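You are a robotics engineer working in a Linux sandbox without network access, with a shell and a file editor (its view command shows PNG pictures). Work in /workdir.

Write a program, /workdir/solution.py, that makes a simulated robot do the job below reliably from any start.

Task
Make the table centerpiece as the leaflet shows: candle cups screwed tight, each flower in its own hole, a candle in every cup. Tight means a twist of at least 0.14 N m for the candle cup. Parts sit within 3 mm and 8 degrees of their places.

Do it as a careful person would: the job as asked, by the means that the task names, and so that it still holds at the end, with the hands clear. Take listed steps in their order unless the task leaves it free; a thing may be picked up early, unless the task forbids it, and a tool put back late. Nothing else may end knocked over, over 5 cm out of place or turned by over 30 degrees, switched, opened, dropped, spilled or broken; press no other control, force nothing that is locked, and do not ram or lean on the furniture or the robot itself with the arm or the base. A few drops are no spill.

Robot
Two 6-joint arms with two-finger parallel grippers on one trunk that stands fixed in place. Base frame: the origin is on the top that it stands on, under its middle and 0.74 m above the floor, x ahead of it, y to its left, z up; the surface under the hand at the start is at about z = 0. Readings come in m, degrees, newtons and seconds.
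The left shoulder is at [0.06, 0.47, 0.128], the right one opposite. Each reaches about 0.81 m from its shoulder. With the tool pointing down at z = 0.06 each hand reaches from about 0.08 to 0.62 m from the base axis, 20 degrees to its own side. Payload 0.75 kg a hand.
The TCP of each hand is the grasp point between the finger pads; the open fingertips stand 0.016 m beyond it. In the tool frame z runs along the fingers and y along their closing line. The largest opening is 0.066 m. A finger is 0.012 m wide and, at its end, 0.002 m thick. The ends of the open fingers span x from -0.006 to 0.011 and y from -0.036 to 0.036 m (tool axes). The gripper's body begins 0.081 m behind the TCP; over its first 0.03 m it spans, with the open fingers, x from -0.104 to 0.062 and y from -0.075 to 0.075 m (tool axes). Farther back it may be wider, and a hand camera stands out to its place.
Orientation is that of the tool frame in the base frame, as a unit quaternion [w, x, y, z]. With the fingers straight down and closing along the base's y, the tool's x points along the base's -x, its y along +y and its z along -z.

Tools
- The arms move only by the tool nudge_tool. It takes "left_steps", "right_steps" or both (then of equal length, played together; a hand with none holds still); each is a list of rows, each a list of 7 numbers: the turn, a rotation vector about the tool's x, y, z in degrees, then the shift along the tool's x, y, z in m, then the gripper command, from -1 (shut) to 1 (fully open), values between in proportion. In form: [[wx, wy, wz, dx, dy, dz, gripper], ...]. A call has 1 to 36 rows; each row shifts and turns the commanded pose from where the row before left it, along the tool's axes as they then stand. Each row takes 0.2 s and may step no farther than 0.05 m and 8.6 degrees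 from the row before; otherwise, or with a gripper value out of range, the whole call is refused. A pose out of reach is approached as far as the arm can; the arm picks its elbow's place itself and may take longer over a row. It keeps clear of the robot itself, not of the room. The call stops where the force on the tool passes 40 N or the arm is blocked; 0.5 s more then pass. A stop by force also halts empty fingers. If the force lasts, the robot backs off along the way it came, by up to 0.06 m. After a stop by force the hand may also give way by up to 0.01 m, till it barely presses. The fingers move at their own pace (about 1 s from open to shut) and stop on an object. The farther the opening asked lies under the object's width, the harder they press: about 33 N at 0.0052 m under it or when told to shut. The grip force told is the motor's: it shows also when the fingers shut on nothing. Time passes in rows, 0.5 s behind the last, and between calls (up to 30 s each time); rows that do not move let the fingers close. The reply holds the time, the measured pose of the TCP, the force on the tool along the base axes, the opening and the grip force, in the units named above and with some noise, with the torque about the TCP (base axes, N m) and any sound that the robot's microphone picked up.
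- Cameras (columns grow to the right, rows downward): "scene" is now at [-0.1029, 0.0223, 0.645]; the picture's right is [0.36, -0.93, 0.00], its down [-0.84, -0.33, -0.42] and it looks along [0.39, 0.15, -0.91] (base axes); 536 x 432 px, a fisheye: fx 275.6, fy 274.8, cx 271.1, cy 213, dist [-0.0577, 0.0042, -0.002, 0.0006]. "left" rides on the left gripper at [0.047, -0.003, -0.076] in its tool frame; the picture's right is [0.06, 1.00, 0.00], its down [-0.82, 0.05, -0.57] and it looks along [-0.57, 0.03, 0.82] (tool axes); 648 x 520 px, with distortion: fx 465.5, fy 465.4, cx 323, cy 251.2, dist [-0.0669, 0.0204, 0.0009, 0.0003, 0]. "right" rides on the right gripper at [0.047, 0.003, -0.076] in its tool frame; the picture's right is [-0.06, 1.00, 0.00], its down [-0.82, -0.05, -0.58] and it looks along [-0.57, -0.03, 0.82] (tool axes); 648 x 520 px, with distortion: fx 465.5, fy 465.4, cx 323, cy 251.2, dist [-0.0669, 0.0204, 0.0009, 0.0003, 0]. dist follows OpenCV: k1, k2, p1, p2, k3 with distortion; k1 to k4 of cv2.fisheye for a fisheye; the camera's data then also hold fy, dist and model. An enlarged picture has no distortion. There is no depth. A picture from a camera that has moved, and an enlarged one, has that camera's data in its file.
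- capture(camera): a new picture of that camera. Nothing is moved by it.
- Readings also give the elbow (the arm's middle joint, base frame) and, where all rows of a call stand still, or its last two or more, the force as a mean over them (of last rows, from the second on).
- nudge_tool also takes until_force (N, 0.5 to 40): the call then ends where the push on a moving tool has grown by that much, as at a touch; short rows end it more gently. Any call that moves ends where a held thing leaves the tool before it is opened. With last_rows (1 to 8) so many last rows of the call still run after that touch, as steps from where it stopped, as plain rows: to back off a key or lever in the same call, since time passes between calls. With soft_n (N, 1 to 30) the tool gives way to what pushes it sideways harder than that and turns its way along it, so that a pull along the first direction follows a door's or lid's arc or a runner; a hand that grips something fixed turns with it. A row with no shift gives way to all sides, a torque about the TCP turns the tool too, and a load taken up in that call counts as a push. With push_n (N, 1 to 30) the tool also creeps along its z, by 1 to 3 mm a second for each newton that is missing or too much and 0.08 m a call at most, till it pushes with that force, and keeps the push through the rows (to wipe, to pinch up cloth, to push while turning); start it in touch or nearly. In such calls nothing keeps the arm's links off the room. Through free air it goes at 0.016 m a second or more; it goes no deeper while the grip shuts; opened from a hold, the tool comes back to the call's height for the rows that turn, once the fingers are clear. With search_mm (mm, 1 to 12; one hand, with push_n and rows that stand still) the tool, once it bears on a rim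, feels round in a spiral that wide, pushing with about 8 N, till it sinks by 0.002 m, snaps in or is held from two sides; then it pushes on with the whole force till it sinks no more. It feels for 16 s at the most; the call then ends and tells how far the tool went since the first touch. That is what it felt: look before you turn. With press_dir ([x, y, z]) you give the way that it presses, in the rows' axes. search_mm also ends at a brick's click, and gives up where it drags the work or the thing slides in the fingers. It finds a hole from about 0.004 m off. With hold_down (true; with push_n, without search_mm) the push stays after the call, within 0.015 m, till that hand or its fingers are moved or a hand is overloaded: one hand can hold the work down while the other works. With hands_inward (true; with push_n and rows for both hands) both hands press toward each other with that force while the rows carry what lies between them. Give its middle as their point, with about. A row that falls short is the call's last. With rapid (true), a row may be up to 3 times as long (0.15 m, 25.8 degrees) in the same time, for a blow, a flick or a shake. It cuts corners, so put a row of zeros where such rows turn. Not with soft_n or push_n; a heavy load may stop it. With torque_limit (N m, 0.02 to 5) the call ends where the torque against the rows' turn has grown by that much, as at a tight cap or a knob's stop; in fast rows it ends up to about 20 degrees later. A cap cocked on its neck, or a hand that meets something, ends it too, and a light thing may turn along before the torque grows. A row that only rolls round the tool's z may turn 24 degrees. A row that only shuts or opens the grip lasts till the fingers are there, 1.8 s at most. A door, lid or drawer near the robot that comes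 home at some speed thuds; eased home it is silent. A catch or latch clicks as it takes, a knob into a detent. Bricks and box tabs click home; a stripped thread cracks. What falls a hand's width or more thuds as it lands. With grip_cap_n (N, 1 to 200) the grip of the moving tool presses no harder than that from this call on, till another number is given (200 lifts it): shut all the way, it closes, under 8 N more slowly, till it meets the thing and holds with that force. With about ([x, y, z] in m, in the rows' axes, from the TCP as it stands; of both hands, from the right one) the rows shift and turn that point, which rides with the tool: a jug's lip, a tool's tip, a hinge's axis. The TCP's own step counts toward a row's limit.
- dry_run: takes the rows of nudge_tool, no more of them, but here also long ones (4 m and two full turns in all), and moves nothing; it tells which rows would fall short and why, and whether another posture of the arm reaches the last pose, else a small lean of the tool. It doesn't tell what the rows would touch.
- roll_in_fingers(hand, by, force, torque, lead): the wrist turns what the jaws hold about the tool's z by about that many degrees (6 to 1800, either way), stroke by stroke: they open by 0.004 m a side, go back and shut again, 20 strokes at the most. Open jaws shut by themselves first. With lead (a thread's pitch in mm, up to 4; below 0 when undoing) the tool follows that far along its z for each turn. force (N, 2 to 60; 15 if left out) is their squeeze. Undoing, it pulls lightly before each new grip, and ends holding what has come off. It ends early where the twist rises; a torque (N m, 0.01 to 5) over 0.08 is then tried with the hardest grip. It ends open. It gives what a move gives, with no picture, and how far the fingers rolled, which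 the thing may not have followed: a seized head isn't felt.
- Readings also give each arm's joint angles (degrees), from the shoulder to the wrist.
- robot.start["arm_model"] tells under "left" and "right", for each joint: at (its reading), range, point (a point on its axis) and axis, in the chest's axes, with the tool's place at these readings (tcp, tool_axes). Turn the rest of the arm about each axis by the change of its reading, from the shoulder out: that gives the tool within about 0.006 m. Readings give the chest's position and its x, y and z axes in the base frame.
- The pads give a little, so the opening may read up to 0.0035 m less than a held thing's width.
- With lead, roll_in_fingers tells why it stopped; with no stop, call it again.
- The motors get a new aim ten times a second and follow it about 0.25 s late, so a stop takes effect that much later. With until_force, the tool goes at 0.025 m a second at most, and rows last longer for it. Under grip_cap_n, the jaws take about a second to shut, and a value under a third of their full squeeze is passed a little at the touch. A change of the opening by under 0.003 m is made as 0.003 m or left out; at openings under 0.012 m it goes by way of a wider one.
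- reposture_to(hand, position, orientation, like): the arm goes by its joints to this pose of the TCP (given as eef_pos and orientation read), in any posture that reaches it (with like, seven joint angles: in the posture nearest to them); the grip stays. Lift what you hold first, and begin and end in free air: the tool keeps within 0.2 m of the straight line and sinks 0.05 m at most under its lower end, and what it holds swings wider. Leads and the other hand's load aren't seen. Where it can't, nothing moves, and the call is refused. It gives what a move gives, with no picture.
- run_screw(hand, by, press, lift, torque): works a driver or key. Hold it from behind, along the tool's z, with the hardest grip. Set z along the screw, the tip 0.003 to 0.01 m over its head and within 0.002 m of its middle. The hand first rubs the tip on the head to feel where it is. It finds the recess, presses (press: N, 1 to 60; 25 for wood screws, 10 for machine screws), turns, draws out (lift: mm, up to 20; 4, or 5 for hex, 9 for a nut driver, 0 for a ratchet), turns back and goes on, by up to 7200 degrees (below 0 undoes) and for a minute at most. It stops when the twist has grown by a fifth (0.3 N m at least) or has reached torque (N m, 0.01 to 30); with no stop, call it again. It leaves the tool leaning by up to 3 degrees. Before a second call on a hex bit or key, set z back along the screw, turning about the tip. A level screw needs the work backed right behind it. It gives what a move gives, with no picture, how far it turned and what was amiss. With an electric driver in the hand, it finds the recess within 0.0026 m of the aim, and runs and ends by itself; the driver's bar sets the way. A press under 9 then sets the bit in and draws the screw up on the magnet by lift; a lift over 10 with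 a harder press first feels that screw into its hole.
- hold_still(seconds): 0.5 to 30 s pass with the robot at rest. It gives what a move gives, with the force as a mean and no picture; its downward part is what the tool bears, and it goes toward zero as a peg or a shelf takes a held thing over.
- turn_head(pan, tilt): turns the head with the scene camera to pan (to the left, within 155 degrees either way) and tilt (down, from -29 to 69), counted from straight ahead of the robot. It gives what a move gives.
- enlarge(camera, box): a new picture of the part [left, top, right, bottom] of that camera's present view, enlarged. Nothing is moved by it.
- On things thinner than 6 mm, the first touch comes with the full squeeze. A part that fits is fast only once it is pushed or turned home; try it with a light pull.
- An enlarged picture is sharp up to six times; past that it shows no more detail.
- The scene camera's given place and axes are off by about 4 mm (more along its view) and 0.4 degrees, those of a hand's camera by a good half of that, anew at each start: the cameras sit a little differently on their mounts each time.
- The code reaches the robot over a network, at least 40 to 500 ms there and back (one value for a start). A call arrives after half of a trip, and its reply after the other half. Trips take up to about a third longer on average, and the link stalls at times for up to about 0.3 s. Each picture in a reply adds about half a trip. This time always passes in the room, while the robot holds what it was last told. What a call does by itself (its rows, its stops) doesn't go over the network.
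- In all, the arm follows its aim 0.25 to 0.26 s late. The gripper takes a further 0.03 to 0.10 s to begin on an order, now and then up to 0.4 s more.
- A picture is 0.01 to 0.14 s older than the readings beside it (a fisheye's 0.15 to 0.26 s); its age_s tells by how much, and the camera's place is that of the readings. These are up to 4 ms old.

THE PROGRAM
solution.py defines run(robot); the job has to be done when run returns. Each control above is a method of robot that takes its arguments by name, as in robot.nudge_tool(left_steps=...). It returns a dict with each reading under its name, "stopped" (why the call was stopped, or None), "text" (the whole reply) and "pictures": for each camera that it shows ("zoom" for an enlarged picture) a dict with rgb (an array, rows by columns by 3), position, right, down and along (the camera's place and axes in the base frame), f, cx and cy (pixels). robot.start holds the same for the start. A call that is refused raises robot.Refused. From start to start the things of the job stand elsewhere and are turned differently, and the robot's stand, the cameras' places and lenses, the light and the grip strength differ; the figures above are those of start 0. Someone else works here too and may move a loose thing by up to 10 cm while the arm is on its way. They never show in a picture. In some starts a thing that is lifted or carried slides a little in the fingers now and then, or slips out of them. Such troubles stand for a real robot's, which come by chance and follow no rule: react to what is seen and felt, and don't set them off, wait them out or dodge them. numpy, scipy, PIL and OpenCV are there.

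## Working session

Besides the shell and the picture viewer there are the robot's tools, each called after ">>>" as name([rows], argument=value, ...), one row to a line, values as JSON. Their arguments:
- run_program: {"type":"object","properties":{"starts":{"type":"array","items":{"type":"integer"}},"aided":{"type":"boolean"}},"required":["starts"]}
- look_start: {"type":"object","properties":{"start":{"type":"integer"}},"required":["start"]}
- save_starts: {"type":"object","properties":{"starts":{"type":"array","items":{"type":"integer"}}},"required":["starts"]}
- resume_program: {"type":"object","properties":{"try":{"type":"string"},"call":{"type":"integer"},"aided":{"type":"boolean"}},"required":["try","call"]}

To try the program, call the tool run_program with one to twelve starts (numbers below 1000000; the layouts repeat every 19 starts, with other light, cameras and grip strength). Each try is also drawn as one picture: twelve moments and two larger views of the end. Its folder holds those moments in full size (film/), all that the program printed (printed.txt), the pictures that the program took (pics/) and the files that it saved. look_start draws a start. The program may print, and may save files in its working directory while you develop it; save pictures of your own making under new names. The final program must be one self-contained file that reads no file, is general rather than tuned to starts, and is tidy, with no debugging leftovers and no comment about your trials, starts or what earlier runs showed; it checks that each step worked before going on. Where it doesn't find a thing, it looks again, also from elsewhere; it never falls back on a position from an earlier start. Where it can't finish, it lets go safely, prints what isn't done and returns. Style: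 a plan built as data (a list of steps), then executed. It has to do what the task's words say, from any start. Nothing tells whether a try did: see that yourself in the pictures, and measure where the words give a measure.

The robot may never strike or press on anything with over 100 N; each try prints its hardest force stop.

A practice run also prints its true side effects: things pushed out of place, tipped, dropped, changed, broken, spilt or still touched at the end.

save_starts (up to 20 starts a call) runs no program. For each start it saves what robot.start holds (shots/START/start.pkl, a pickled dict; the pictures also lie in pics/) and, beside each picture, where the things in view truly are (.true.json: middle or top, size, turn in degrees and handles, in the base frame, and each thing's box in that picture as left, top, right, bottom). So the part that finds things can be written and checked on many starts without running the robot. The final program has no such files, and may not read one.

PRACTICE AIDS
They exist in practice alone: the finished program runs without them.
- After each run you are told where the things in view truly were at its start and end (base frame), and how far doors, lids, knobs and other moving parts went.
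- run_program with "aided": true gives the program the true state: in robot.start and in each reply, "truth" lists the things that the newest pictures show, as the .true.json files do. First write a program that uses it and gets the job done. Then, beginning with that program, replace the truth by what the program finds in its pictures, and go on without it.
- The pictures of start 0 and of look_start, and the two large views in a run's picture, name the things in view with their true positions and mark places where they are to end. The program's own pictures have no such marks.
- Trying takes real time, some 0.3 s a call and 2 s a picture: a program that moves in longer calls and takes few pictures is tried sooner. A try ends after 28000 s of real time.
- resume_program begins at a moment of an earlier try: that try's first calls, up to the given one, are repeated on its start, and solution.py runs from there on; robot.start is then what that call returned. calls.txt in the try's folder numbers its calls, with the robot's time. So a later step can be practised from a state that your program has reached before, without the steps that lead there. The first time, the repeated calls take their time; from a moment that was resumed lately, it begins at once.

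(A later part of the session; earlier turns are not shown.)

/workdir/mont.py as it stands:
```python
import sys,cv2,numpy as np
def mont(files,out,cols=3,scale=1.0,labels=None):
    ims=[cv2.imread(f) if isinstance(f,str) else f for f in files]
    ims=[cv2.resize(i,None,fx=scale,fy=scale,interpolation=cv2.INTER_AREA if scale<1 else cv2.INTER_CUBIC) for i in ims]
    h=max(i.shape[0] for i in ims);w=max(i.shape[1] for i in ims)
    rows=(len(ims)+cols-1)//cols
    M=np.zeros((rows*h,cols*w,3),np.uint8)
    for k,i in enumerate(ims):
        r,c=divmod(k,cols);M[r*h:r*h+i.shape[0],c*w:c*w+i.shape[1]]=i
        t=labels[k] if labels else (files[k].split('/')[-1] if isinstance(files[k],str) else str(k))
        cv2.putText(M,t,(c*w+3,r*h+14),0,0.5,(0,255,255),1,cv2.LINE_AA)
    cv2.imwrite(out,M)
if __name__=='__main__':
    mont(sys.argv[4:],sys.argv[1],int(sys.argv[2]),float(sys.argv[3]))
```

View /workdir/v/a.png

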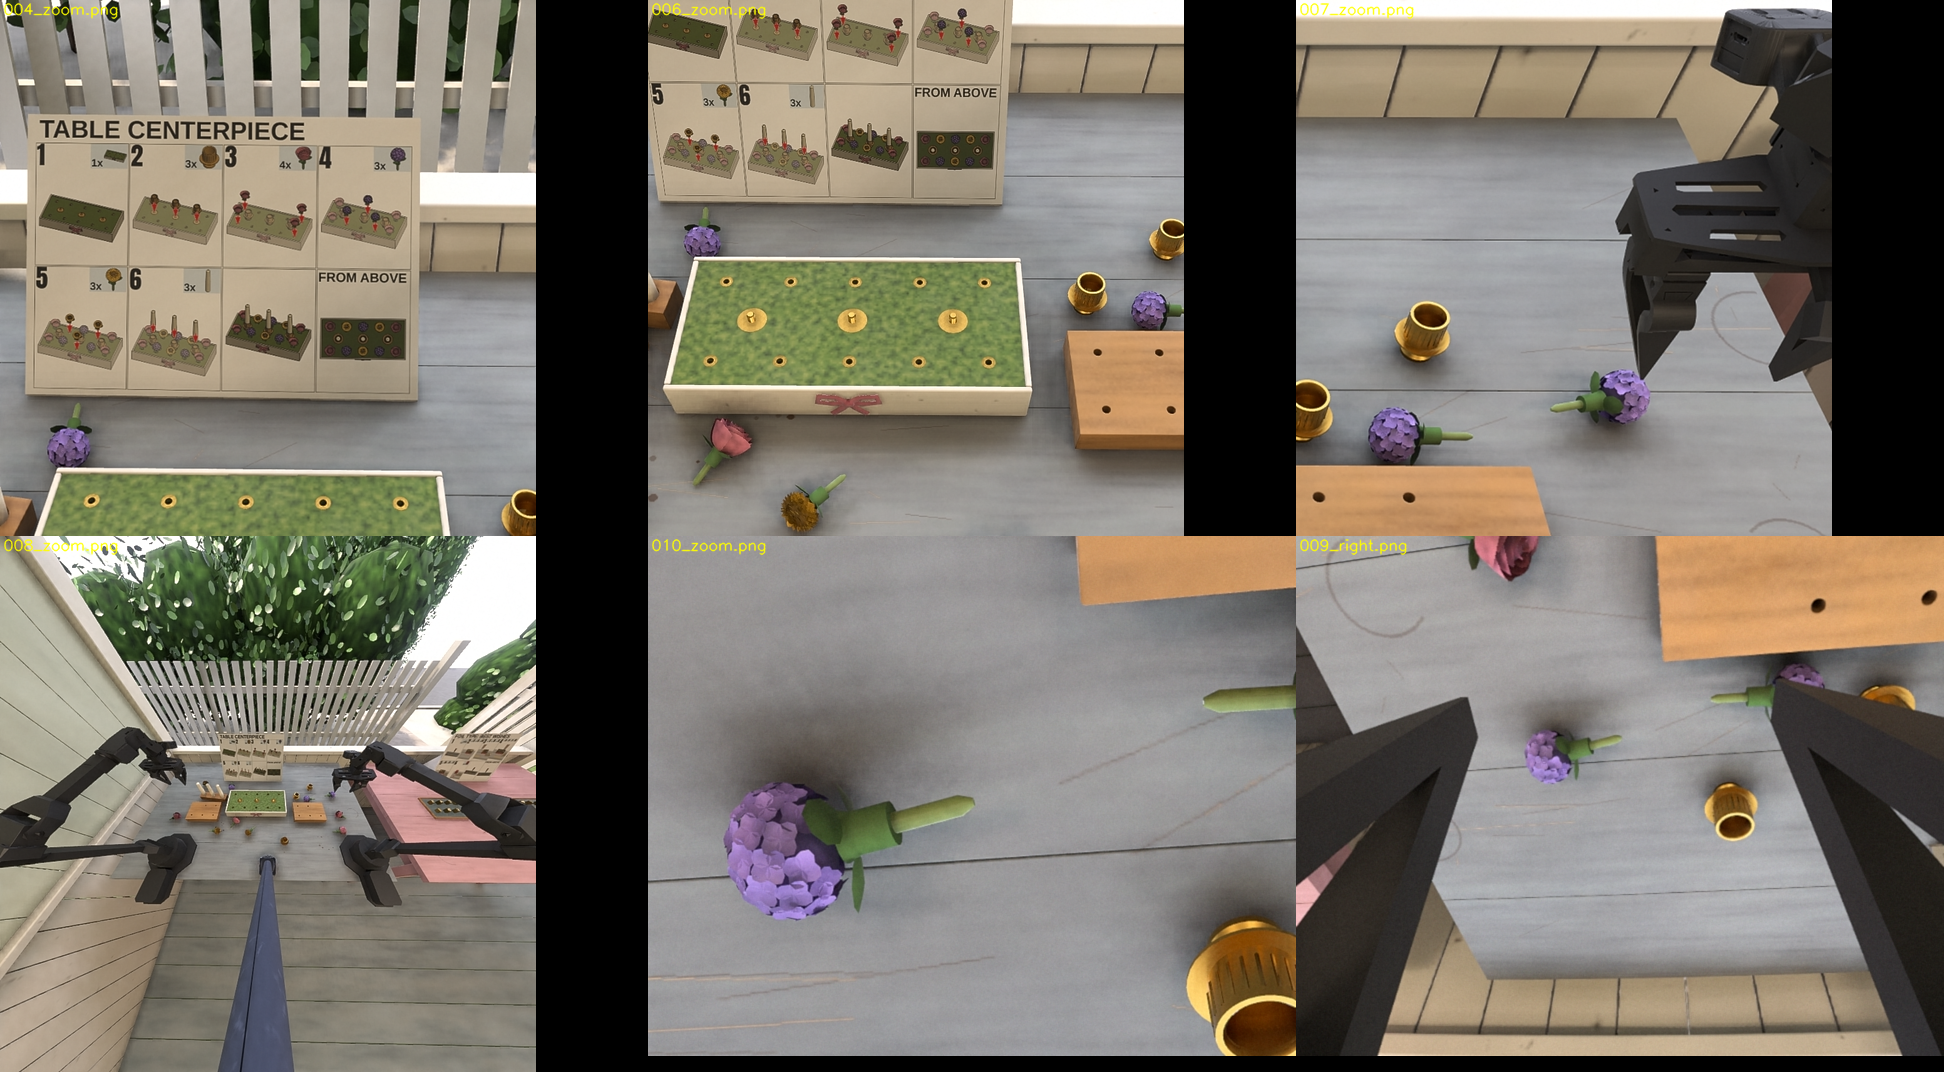

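```bash
cd /workdir; mkdir -p dev
cat > dev/kin0.py <<'E'
import numpy as np, pickle, time, cv2
from scipy.spatial.transform import Rotation as Rot
def Rz(a): c,s=np.cos(a),np.sin(a); return np.array([[c,-s,0],[s,c,0],[0,0,1.]])
def Ry(a): c,s=np.cos(a),np.sin(a); return np.array([[c,0,s],[0,1.,0],[-s,0,c]])
def Rx(a): c,s=np.cos(a),np.sin(a); return np.array([[1.,0,0],[0,c,-s],[0,s,c]])
def pose(R,p):
    T=np.eye(4);T[:3,:3]=R;T[:3,3]=p;return T
def inv(T): return pose(T[:3,:3].T,-T[:3,:3].T@T[:3,3])
def rv(R): return Rot.from_matrix(R).as_rotvec()
def rm(v): return Rot.from_rotvec(v).as_matrix()
D=np.pi/180
SG={'left':np.array([-1,1,1,-1,1,-1.]),'right':np.ones(6)}
SH={'left':np.array([.06,.47,.128]),'right':np.array([.06,-.47,.128])}
LO=np.array([-175,-104,2,-175,-105,-175])*D;HI=np.array([175,70,178,175,126,175])*D
L1=np.hypot(.06,.3);A1=np.arctan2(.06,.3);L2=.3;L3=.2
def fk(s,q):
    R=Rz(q[0]);e=SH[s]+R@Ry(q[1]+A1)@[0,0,L1];R=R@Ry(q[1]+q[2]);w=e+R@[0,0,L2]
    R=R@Rz(q[3])@Ry(q[4])@Rz(q[5]);return pose(R,w+R[:,2]*L3)
def ik(s,T):
    w=T[:3,3]-T[:3,2]*L3-SH[s];r=np.hypot(w[0],w[1]);d=np.linalg.norm(w)
    c=(d*d-L1*L1-L2*L2)/(2*L1*L2)
    if abs(c)>1:return []
    b=np.arccos(c);q1=np.arctan2(w[1],w[0]);u=np.arctan2(r,w[2])-np.arctan2(L2*np.sin(b),L1+L2*np.cos(b))
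    q2=u-A1;q3=b+A1;M=(Rz(q1)@Ry(q2+q3)).T@T[:3,:3];out=[]
    for g in(1,-1):
        q=np.array([q1,q2,q3,np.arctan2(g*M[1,2],g*M[0,2]),g*np.arccos(np.clip(M[2,2],-1,1)),np.arctan2(g*M[2,1],-g*M[2,0])])
        if (q>LO).all() and (q<HI).all():out.append(q)
    return out
def readq(r,s): return np.array(r[s+'_joint angles'])[[0,1,3,4,5,6]]*D*SG[s]
def readT(r,s):
    w,x,y,z=r[s+'_orientation'];return pose(Rot.from_quat([x,y,z,w]).as_matrix(),r[s+'_eef_pos'])
def tool(p,az,tilt,roll):
    """tool z leans by tilt toward azimuth az; roll=0: camera (+x) on the low side"""
    return pose(Rz(az*D)@Ry(np.pi-tilt*D)@Rz(roll*D),p)
class Bot:
    def __init__(s,robot):
        s.r=robot;s.last=robot.start;s.cmd={a:readT(s.last,a) for a in SG};s.g={a:1. for a in SG};s.log=[];s.n=0
    def rows(s,a,Ts):
        out=[];T=s.cmd[a]
        for N in Ts:
            d=inv(T)@N;out.append([*map(float,rv(d[:3,:3])/D),*map(float,d[:3,3]),s.g[a]]);T=N
        s.cmd[a]=T;return out
    def play(s,a,Ts,**k):
        for i in range(0,len(Ts),36):
            s.call('nudge_tool',**{a+'_steps':s.rows(a,Ts[i:i+36])},**k)
            if s.last['stopped']: break
        return s.last
    def call(s,name,**k):
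        r=getattr(s.r,name)(**k);s.n+=1
        if 'time' in r:s.last=r
        s.log.append(dict(n=s.n,name=name,k=k,cmd={a:s.cmd[a].copy() for a in SG},r={x:y for x,y in r.items() if x!='pictures'},last={x:y for x,y in s.last.items() if x not in('pictures','text')}))
        return r
    def line(s,a,T,step=.03,ang=6,**k):
        A=s.cmd[a];v=rv(A[:3,:3].T@T[:3,:3]);n=max(1,int(np.ceil(max(np.linalg.norm(T[:3,3]-A[:3,3])/step,np.linalg.norm(v)/D/ang))))
        return s.play(a,[pose(A[:3,:3]@rm(v*i/n),A[:3,3]+(T[:3,3]-A[:3,3])*i/n) for i in range(1,n+1)],**k)
    def joint(s,a,T,**k):
        q0=readq(s.last,a);q0=min(ik(a,s.cmd[a]) or [q0],key=lambda q:abs(q-q0).sum());S=ik(a,T)
        if not S: return None
        q1=min(S,key=lambda q:abs(q-q0).sum());n=1
        while True:
            Ts=[fk(a,q0+(q1-q0)*i/n) for i in range(n+1)]
            if all(np.linalg.norm(B[:3,3]-A[:3,3])<.04 and np.linalg.norm(rv(A[:3,:3].T@B[:3,:3]))<8*D for A,B in zip(Ts,Ts[1:])):break
            n+=1
        return s.play(a,Ts[1:],**k)
    def grip(s,a,g,**k):
        s.g[a]=g;return s.play(a,[s.cmd[a]],**k)
    def save(s): pickle.dump(s.log,open('log.pkl','wb'))
E
cat > dev/exp1.py <<'E'
def run(robot):
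    b=Bot(robot)
    P=[t for t in robot.start['truth'] if t['name']=='moss planter'][0];c=np.array(P['centre'])
    b.line('left',tool([.25,.45,.28],0,0,0));b.line('right',tool([.25,-.45,.28],0,0,0))
    b.call('turn_head',pan=0,tilt=35)
    b.call('enlarge',camera='scene',box=[285,205,335,255])
    b.call('enlarge',camera='scene',box=[200,170,320,260])
    b.call('turn_head',pan=0,tilt=55)
    b.call('enlarge',camera='scene',box=[170,130,320,260])
    rng=np.random.default_rng(0)
    for a in('right','left'):
        k=0
        while k<22:
            az=rng.uniform(-180,180);tilt=rng.uniform(0,50);roll=rng.uniform(-180,180)
            T=tool([0,0,0],az,tilt,roll);look=T[:3,:3]@[-.4,0,.916]
            if look[2]>-.55:continue
            T[:3,3]=c+[rng.uniform(-.03,.03),rng.uniform(-.03,.03),.028]-look*rng.uniform(.13,.22)
            S=ik(a,T)
            if not S or T[2,3]<.18 or (T[:3,3]-T[:3,2]*.2)[0]<.12 or (T[:3,3]-T[:3,2]*.2)[0]>.5:continue
            q0=readq(b.last,a);q=min(S,key=lambda q:abs(q-q0).sum())
            if q[4]<.3 or (q<LO+.1).any() or (q>HI-.1).any() or q[2]<.5:continue
            path=[fk(a,q0+(q-q0)*u) for u in np.linspace(0,1,20)]
            if min(X[2,3] for X in path)<.17 or max(X[0,3] for X in path)>.52:continue
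            b.joint(a,T);b.call('capture',camera=a);k+=1
            if k%5==0:
                for d in([.002,0,0],[.002,0,0],[-.002,0,0],[0,.002,0],[0,0,0]):
                    b.line(a,b.cmd[a]@pose(np.eye(3),d))
                b.call('capture',camera=a)
        b.joint(a,tool([.25,.45 if a=='left' else -.45,.28],0,0,0))
    for g in(0.2,-.5,-1):
        b.grip('right',g);b.call('capture',camera='right')
    b.save()
E
cat dev/kin0.py dev/exp1.py > solution.py; python3 -c "
import sys;sys.path.insert(0,'dev')
from kin0 import *
for i in (0,3,9):
  d=pickle.load(open(f'shots/{i}/start.pkl','rb'))
  for s in SG:
    q=readq(d,s);T=readT(d,s);print(np.round((inv(T)@fk(s,q))[:3,3]*1000,1),np.round(rv((inv(T)@fk(s,q))[:3,:3])/D,2),[np.round((x-q)/D,2) for x in ik(s,T)][:1],d['chest position'],d['arm_model'][s]['point'][1])
"
```

```text
[-0.3 -0.7  0. ] [-0.06 -0.03  0.09] [array([ 0.07, -0.17,  0.2 , -0.06, -0.06, -0.03])] [0.0002, 0.0, 0.128] [0.06, 0.47, 0.0]
[-0.   0.3  0.8] [0.04 0.07 0.01] [array([-0.01, -0.1 ,  0.03, -0.03,  0.  , -0.03])] [0.0002, 0.0, 0.128] [0.06, -0.47, 0.0]
[-0.4  0.1  0.4] [-0.01  0.11  0.07] [array([-0.05, -0.13,  0.05,  0.02, -0.03, -0.12])] [-0.0001, 0.0, 0.128] [0.06, 0.47, 0.0]
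[-0.3  0.3 -0. ] [-0.09  0.02  0.01] [array([ 0.04, -0.08,  0.15, -0.06, -0.  ,  0.  ])] [-0.0001, 0.0, 0.128] [0.06, -0.47, 0.0]
[ 0.  -0.5  0.3] [0.09 0.01 0.1 ] [array([ 0.02, -0.01, -0.05,  0.08,  0.1 , -0.07])] [0.0, -0.0001, 0.128] [0.06, 0.47, 0.0]
[-0.1  0.4  0.7] [ 0.04  0.06 -0.03] [array([-0.  , -0.75,  1.35, -0.03, -0.66,  0.02])] [0.0, -0.0001, 0.128] [0.06, -0.47, 0.0]
```

>>> run_program(starts=[14], aided=true)

```text
start 14: the simulator could not run this start; take another
```

>>> run_program(starts=[2], aided=true)

```text
start 2: the program ran to its end; ended at 226 s after 152 calls; force stops 0; side effects: none; picture: runs/008_start2/film.png
truly, at the start (base frame, m): moss planter middle [0.36, -0.03, 0.028], turned -90.0 degrees; rose pick middle [0.227, 0.1, 0.013], turned 157.0 degrees; marigold pick middle [0.203, -0.169, 0.019], turned 41.0 degrees; hydrangea pick middle [0.222, -0.029, 0.02], turned 38.0 degrees; marigold pick middle [0.483, -0.101, 0.019], turned -73.0 degrees; rose pick middle [0.544, -0.253, 0.013], turned 158.0 degrees; rose pick middle [0.066, 0.167, 0.013], turned 16.0 degrees; hydrangea pick middle [0.386, -0.501, 0.02], turned -116.0 degrees; marigold pick middle [0.309, 0.455, 0.019], turned -30.0 degrees; hydrangea pick middle [0.179, -0.28, 0.02], turned -21.0 degrees; rose pick middle [0.198, -0.488, 0.013], turned 10.0 degrees; taper candle middle [0.49, 0.359, 0.071], turned -100.0 degrees; taper candle middle [0.48, 0.3, 0.071], turned -100.0 degrees; taper candle middle [0.47, 0.24, 0.071], turned -100.0 degrees; candle cup middle [0.41, -0.252, 0.02], turned -90.0 degrees; candle cup middle [0.525, -0.354, 0.02], turned 30.0 degrees
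truly, at the end (base frame, m): moss planter middle [0.36, -0.03, 0.028], turned -90.0 degrees; rose pick middle [0.227, 0.1, 0.013], turned 157.0 degrees; marigold pick middle [0.203, -0.169, 0.019], turned 41.0 degrees; hydrangea pick middle [0.222, -0.029, 0.02], turned 38.0 degrees; marigold pick middle [0.483, -0.101, 0.019], turned -73.0 degrees; rose pick middle [0.544, -0.253, 0.013], turned 158.0 degrees; rose pick middle [0.066, 0.167, 0.013], turned 16.0 degrees; hydrangea pick middle [0.386, -0.501, 0.02], turned -116.0 degrees; marigold pick middle [0.309, 0.455, 0.019], turned -30.0 degrees; hydrangea pick middle [0.179, -0.28, 0.02], turned -21.0 degrees; rose pick middle [0.198, -0.488, 0.013], turned 10.0 degrees; taper candle middle [0.49, 0.359, 0.071], turned -100.0 degrees; taper candle middle [0.48, 0.3, 0.071], turned -100.0 degrees; taper candle middle [0.47, 0.24, 0.071], turned -100.0 degrees; candle cup middle [0.41, -0.252, 0.02], turned -90.0 degrees; candle cup middle [0.525, -0.354, 0.02], turned 30.0 degrees
```

```bash
cd /workdir; R=runs/008_start2; ls $R; ls $R/pics/*.png | wc -l; python3 mont.py v/a.png 3 1.0 $R/pics/*zoom.png $(ls $R/pics/*right.png | tail -3); python3 mont.py v/b.png 6 0.4 $(ls $R/pics/*right.png | head -13|tail -12) $(ls $R/pics/*left.png | head -7|tail -6)
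python3 -c "
import sys;sys.path.insert(0,'dev')
from kin0 import *
np.set_printoptions(suppress=True,linewidth=200)
L=pickle.load(open('$R/log.pkl','rb'))
for e in L[:45]:
    if e['name']!='nudge_tool':continue
    a='left' if 'left_steps' in e['k'] else 'right'
    T=readT(e['r'],a);C=e['cmd'][a];q=readq(e['r'],a);qc=min(ik(a,C),key=lambda x:abs(x-q).sum())
    print(e['n'],a[0],len(e['k'][a+'_steps']),e['r']['time'],np.round((T[:3,3]-C[:3,3])*1e3,1),np.round((q-qc)/D,1),e['r'][a+'_force'],e['r']['stopped'])
for e in L[-6::2]:print(e['r']['right_gripper_width'],e['r']['right_finger_force'],e['r']['time'])
"
```

```text
calls.txt
film
film.png
log.pkl
pics
printed.txt
solution.py
61
1 l 13 3.2 [ 0.8 -0.9  0.6] [ 0.5  0.2 -0.3 -0.7 -0.   0.3] [3.1, -0.7, 2.5] None
2 r 9 5.6 [ 2.5  0.1 -1. ] [-0.2  0.4 -0.1  0.2 -0.4 -0.3] [3.7, 0.6, 2.4] None
8 r 28 15.2 [ 0.4 -2.4  1. ] [-0.1 -0.2  0.3 -0.3  0.   0.3] [-5.2, -6.8, -2.9] None
10 r 4 16.7 [  1.5   3.  -13.3] [ 0.4  2.2 -1.2 -0.8  0.8 -0.2] [6.8, 8.0, 2.6] None
12 r 7 18.9 [0.4 1.9 4.3] [ 0.   0.1 -0.9  0.1  0.1 -0.4] [0.1, 2.2, 2.2] None
14 r 18 23.3 [ 0.8  2.9 -4.4] [ 0.3  1.4 -0.9 -0.6  0.5 -0.2] [2.3, 5.4, 1.9] None
16 r 6 25.2 [-0.5 -1.8  0.7] [-0.  -0.4  0.6 -0.2 -0.2  0.5] [-5.2, -7.1, -4.5] None
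18 r 1 26.2 [-1.2  0.4  1.3] [ 0.2  0.2 -0.4 -0.3  0.2  0.4] [-5.1, -7.6, -5.6] None
19 r 1 27.0 [-1.7  2.1  1. ] [ 0.4  0.5 -0.8 -0.3  0.5  0.5] [0.8, 2.3, 1.8] None
20 r 1 27.8 [-0.5 -0.2  1.4] [ 0.1  0.2 -0.4 -0.3  0.2  0.3] [-2.7, -3.1, -1.4] None
21 r 1 28.6 [ 1.1  0.5 -0.1] [ 0.1  0.7 -1.  -0.3  0.6  0.1] [3.8, 4.2, 4.7] None
22 r 1 29.4 [ 1.   0.5 -0.4] [ 0.1  0.7 -0.9 -0.3  0.6  0.1] [2.5, 4.1, 3.2] None
24 r 20 34.2 [-1.  -0.1  5.5] [ 0.3 -0.3 -0.8 -0.5  0.3 -0.1] [2.7, 1.0, 2.9] None
26 r 34 41.8 [-0.6 -1.8 -0.1] [ 0.   0.1 -0.1 -0.1  0.5  0.4] [-3.2, -8.0, -4.9] None
28 r 14 45.4 [ 0.7  2.4 -9.4] [ 0.3  1.6 -0.8 -0.5  0.5 -0.4] [5.3, 6.6, 1.7] None
30 r 12 48.5 [ 1.8 -1.   1.7] [-0.   0.  -0.3 -0.5  0.2 -0.2] [-3.7, -6.8, -3.8] None
32 r 3 49.9 [ 2.1  2.8 -6.3] [-0.1  1.6 -0.8  0.   0.4 -0.2] [2.5, 6.1, 3.5] None
34 r 1 50.9 [ 0.9  2.4 -6.2] [ 0.1  1.2 -0.4 -0.3  0.1  0.2] [3.7, 5.9, 3.1] None
35 r 1 51.7 [ 0.9  3.1 -5.9] [ 0.2  1.3 -0.6 -0.3  0.3  0.2] [3.5, 7.0, 2.8] None
36 r 1 52.5 [-1.3  2.  -6.1] [ 0.4  0.9 -0.1 -0.4  0.1  0.5] [0.3, 3.0, 0.3] None
37 r 1 53.3 [-0.7  0.3 -6. ] [ 0.2  0.6  0.3 -0.3  0.   0.3] [0.0, -0.2, -1.6] None
38 r 1 54.1 [-0.6  0.3 -5.8] [ 0.2  0.6  0.3 -0.3  0.   0.3] [0.8, 1.5, -0.8] None
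40 r 13 57.5 [-2.3  0.   3.4] [ 0.3 -0.5  0.4 -0.3 -0.2  0.5] [-7.1, -7.1, -5.9] None
42 r 34 65.0 [ 1.8  1.9 -8.2] [ 0.2  1.6 -0.8 -0.4  0.5 -0.4] [5.3, 2.9, 1.2] None
44 r 36 73.0 [  0.4  -0.2 -11.5] [-0.   1.3  0.1 -0.1  0.3  0.4] [-1.2, -0.9, -3.3] None
45 r 3 74.2 [ -0.4  -0.6 -13.3] [-0.   1.3  0.4 -0.2  0.4  0.8] [-0.1, 0.1, -3.0] None
0.0399 0.0 223.4
0.0171 0.1 224.8
0.0 25.8 225.9
```

View /workdir/v/a.png

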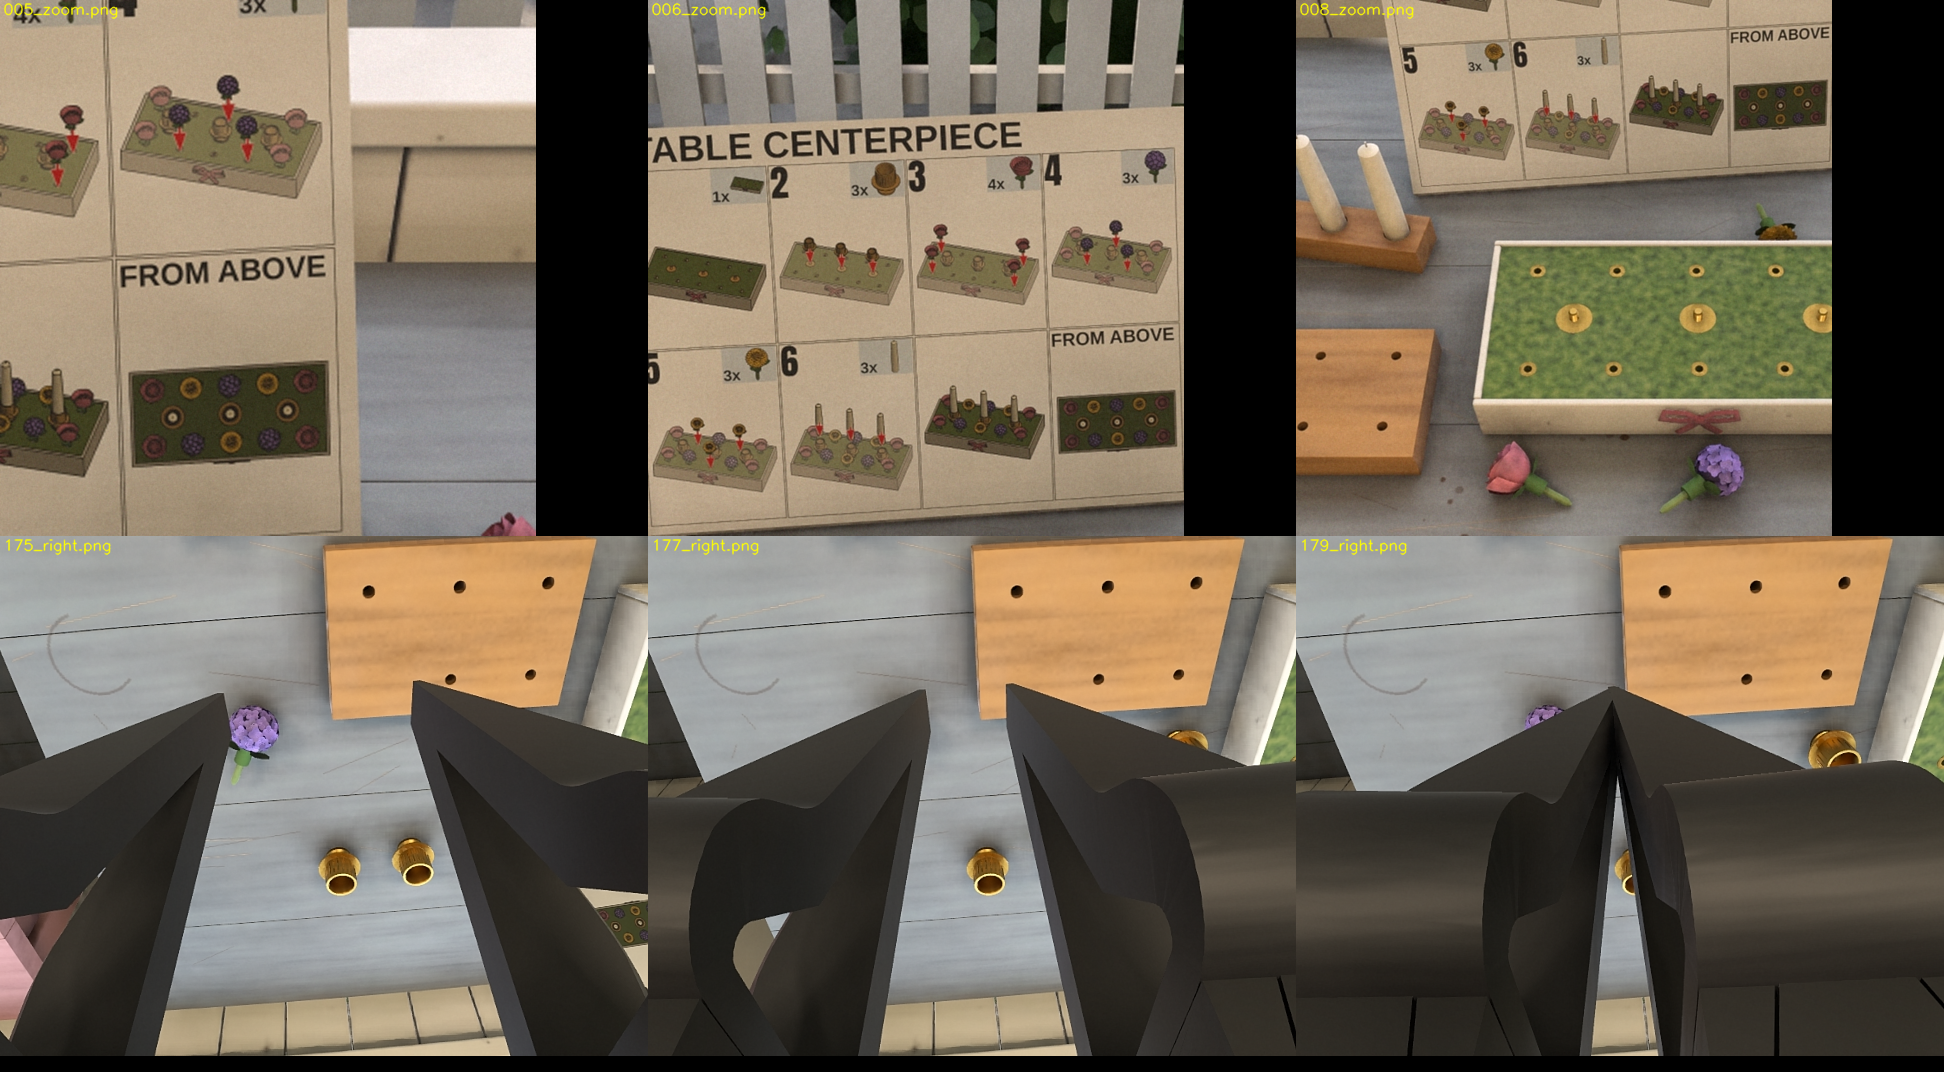

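```bash
cd /workdir; ls -la --time-style=full-iso runs/ | cut -c 30-; ls -la --time-style=full-iso runs/007* | head; tail -3 runs/007*/calls.txt; ls -la --time-style=full-iso runs/008_start2/pics | sed -n '4p;$p'
```

```text
 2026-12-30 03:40:44.303403831 +0000 .
 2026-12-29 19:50:32.413597770 +0000 ..
 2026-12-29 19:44:52.857104999 +0000 002_start1
 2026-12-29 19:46:06.566362993 +0000 003_start0
 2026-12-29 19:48:25.514368071 +0000 004_start0
 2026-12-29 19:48:59.034369296 +0000 005_start0
 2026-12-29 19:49:36.042370649 +0000 006_start0
 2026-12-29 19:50:50.034542020 +0000 007_start14
 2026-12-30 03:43:52.375410705 +0000 008_start2
total 24
drwxr-xr-x 4 agent agent 4096 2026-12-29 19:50:50.034542020 +0000 .
drwxr-xr-x 9 agent agent 4096 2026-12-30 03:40:44.303403831 +0000 ..
drwxr-xr-x 2 agent agent 4096 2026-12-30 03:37:30.043396731 +0000 .link
drwxr-xr-x 2 agent agent 4096 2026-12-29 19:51:18.137831255 +0000 pics
-rw-r--r-- 1 agent agent    0 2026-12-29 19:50:50.034542020 +0000 printed.txt
-rw-r--r-- 1 agent agent 5321 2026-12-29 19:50:48.716827938 +0000 solution.py
-rw-r--r-- 1 agent agent    274 1970-01-01 00:00:00.000000000 +0000 000_left.json
-rw-r--r-- 1 agent agent 351621 1970-01-01 00:00:00.000000000 +0000 179_right.png
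tail: cannot open 'runs/007*/calls.txt' for reading: No such file or directory
```

```bash
cd /workdir
cat >> dev/kin0.py <<'E'
import signal,os
def _dog(*a):
    print('WATCHDOG',flush=True);os._exit(3)
def watchdog(t): signal.signal(signal.SIGALRM,_dog);signal.alarm(t)
E
```

```text
(no output)
```

View /workdir/v/b.png

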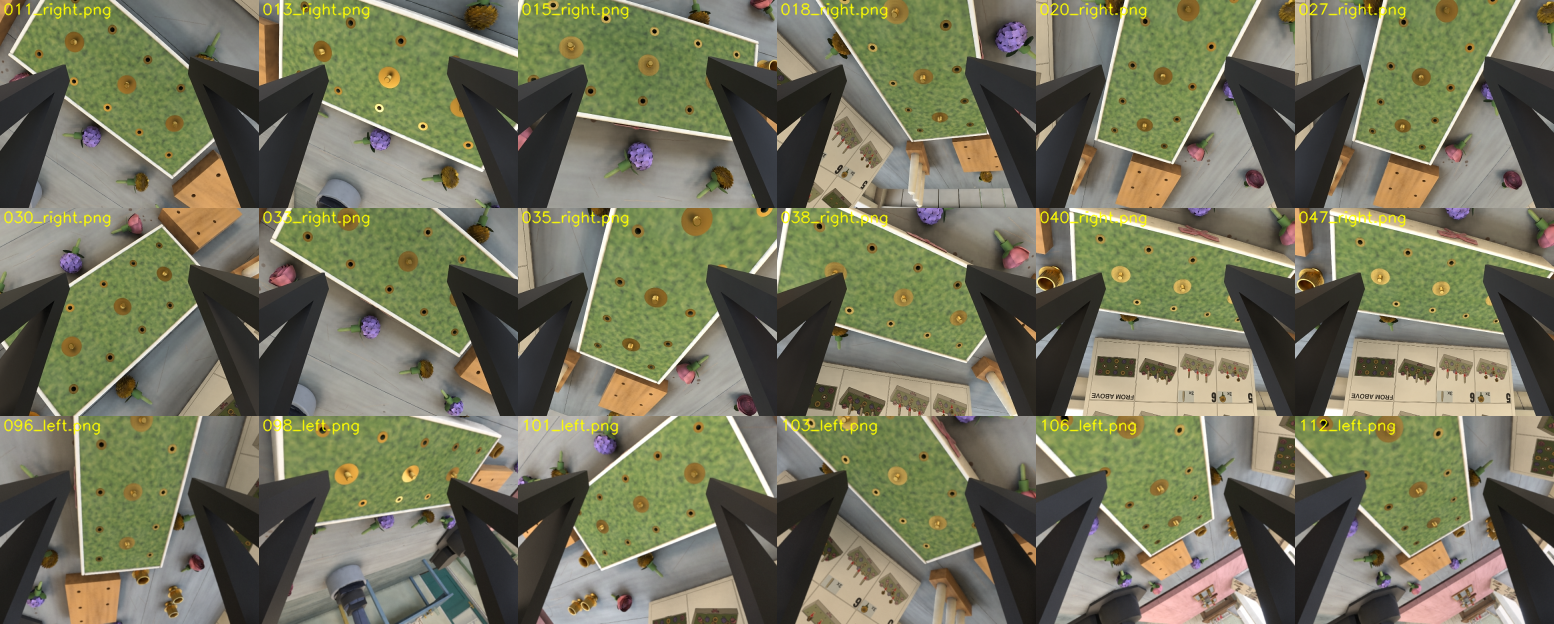

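```bash
cd /workdir; cat > dev/cam0.py <<'E'
import json,glob
from kin0 import *
np.set_printoptions(suppress=True,linewidth=200)
def loadpic(f):
    p=json.load(open(f[:-4]+'.json'));p['rgb']=cv2.imread(f)[:,:,::-1].copy();return p
def camT(p):
    R=np.array([p['right'],p['down'],p['along']]).T;U,_,V=np.linalg.svd(R);return pose(U@V,p['position'])
def proj(p,P,T=None):
    T=camT(p) if T is None else T
    v=(np.asarray(P,float)-T[:3,3])@T[:3,:3];x=v[...,0]/v[...,2];y=v[...,1]/v[...,2];m=p.get('model')
    if m=='radial':
        k1,k2,p1,p2,k3=p['dist'];r=np.minimum(x*x+y*y,2);g=1+r*(k1+r*(k2+r*k3));x,y=x*g+2*p1*x*y+p2*(r+2*x*x),y*g+p1*(r+2*y*y)+2*p2*x*y
    elif m=='fisheye':
        k=p['dist'];n=np.hypot(v[...,0],v[...,1])+1e-12;t=np.arctan2(n,v[...,2]);u=t*t;t=t*(1+u*(k[0]+u*(k[1]+u*(k[2]+u*k[3]))));x,y=t*v[...,0]/n,t*v[...,1]/n
    return np.stack([p['cx']+p['f']*x,p['cy']+p.get('fy',p['f'])*y],-1)
def rect(p,F,hx,hy,res,T=None):
    xs=np.arange(-hx,hx+1e-9,res);ys=np.arange(-hy,hy+1e-9,res);X,Y=np.meshgrid(xs,-ys)
    P=F[:3,3]+X[...,None]*F[:3,0]+Y[...,None]*F[:3,1];u=proj(p,P,T).astype(np.float32)
    return cv2.remap(p['rgb'],u[...,0],u[...,1],cv2.INTER_CUBIC)
E
cat > dev/t1.py <<'E'
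from cam0 import *
import sys;sys.path.insert(0,'.')
from mont import mont
F=pose(Rz(-90*D),[.36,.07,.054])
a=rect(loadpic('runs/006_start0/pics/006_zoom.png'),F,.2,.11,.0005)
F=pose(Rz(-90*D),[.36,-.03,.054])
fs=['011_right','013_right','035_right','096_left','098_left']
ims=[a]+[rect(loadpic(f'runs/008_start2/pics/{f}.png'),F,.2,.11,.0005) for f in fs]
mont([i[:,:,::-1] for i in ims],'v/a.png',2)
E
python3 dev/t1.py
```

```text
(no output)
```

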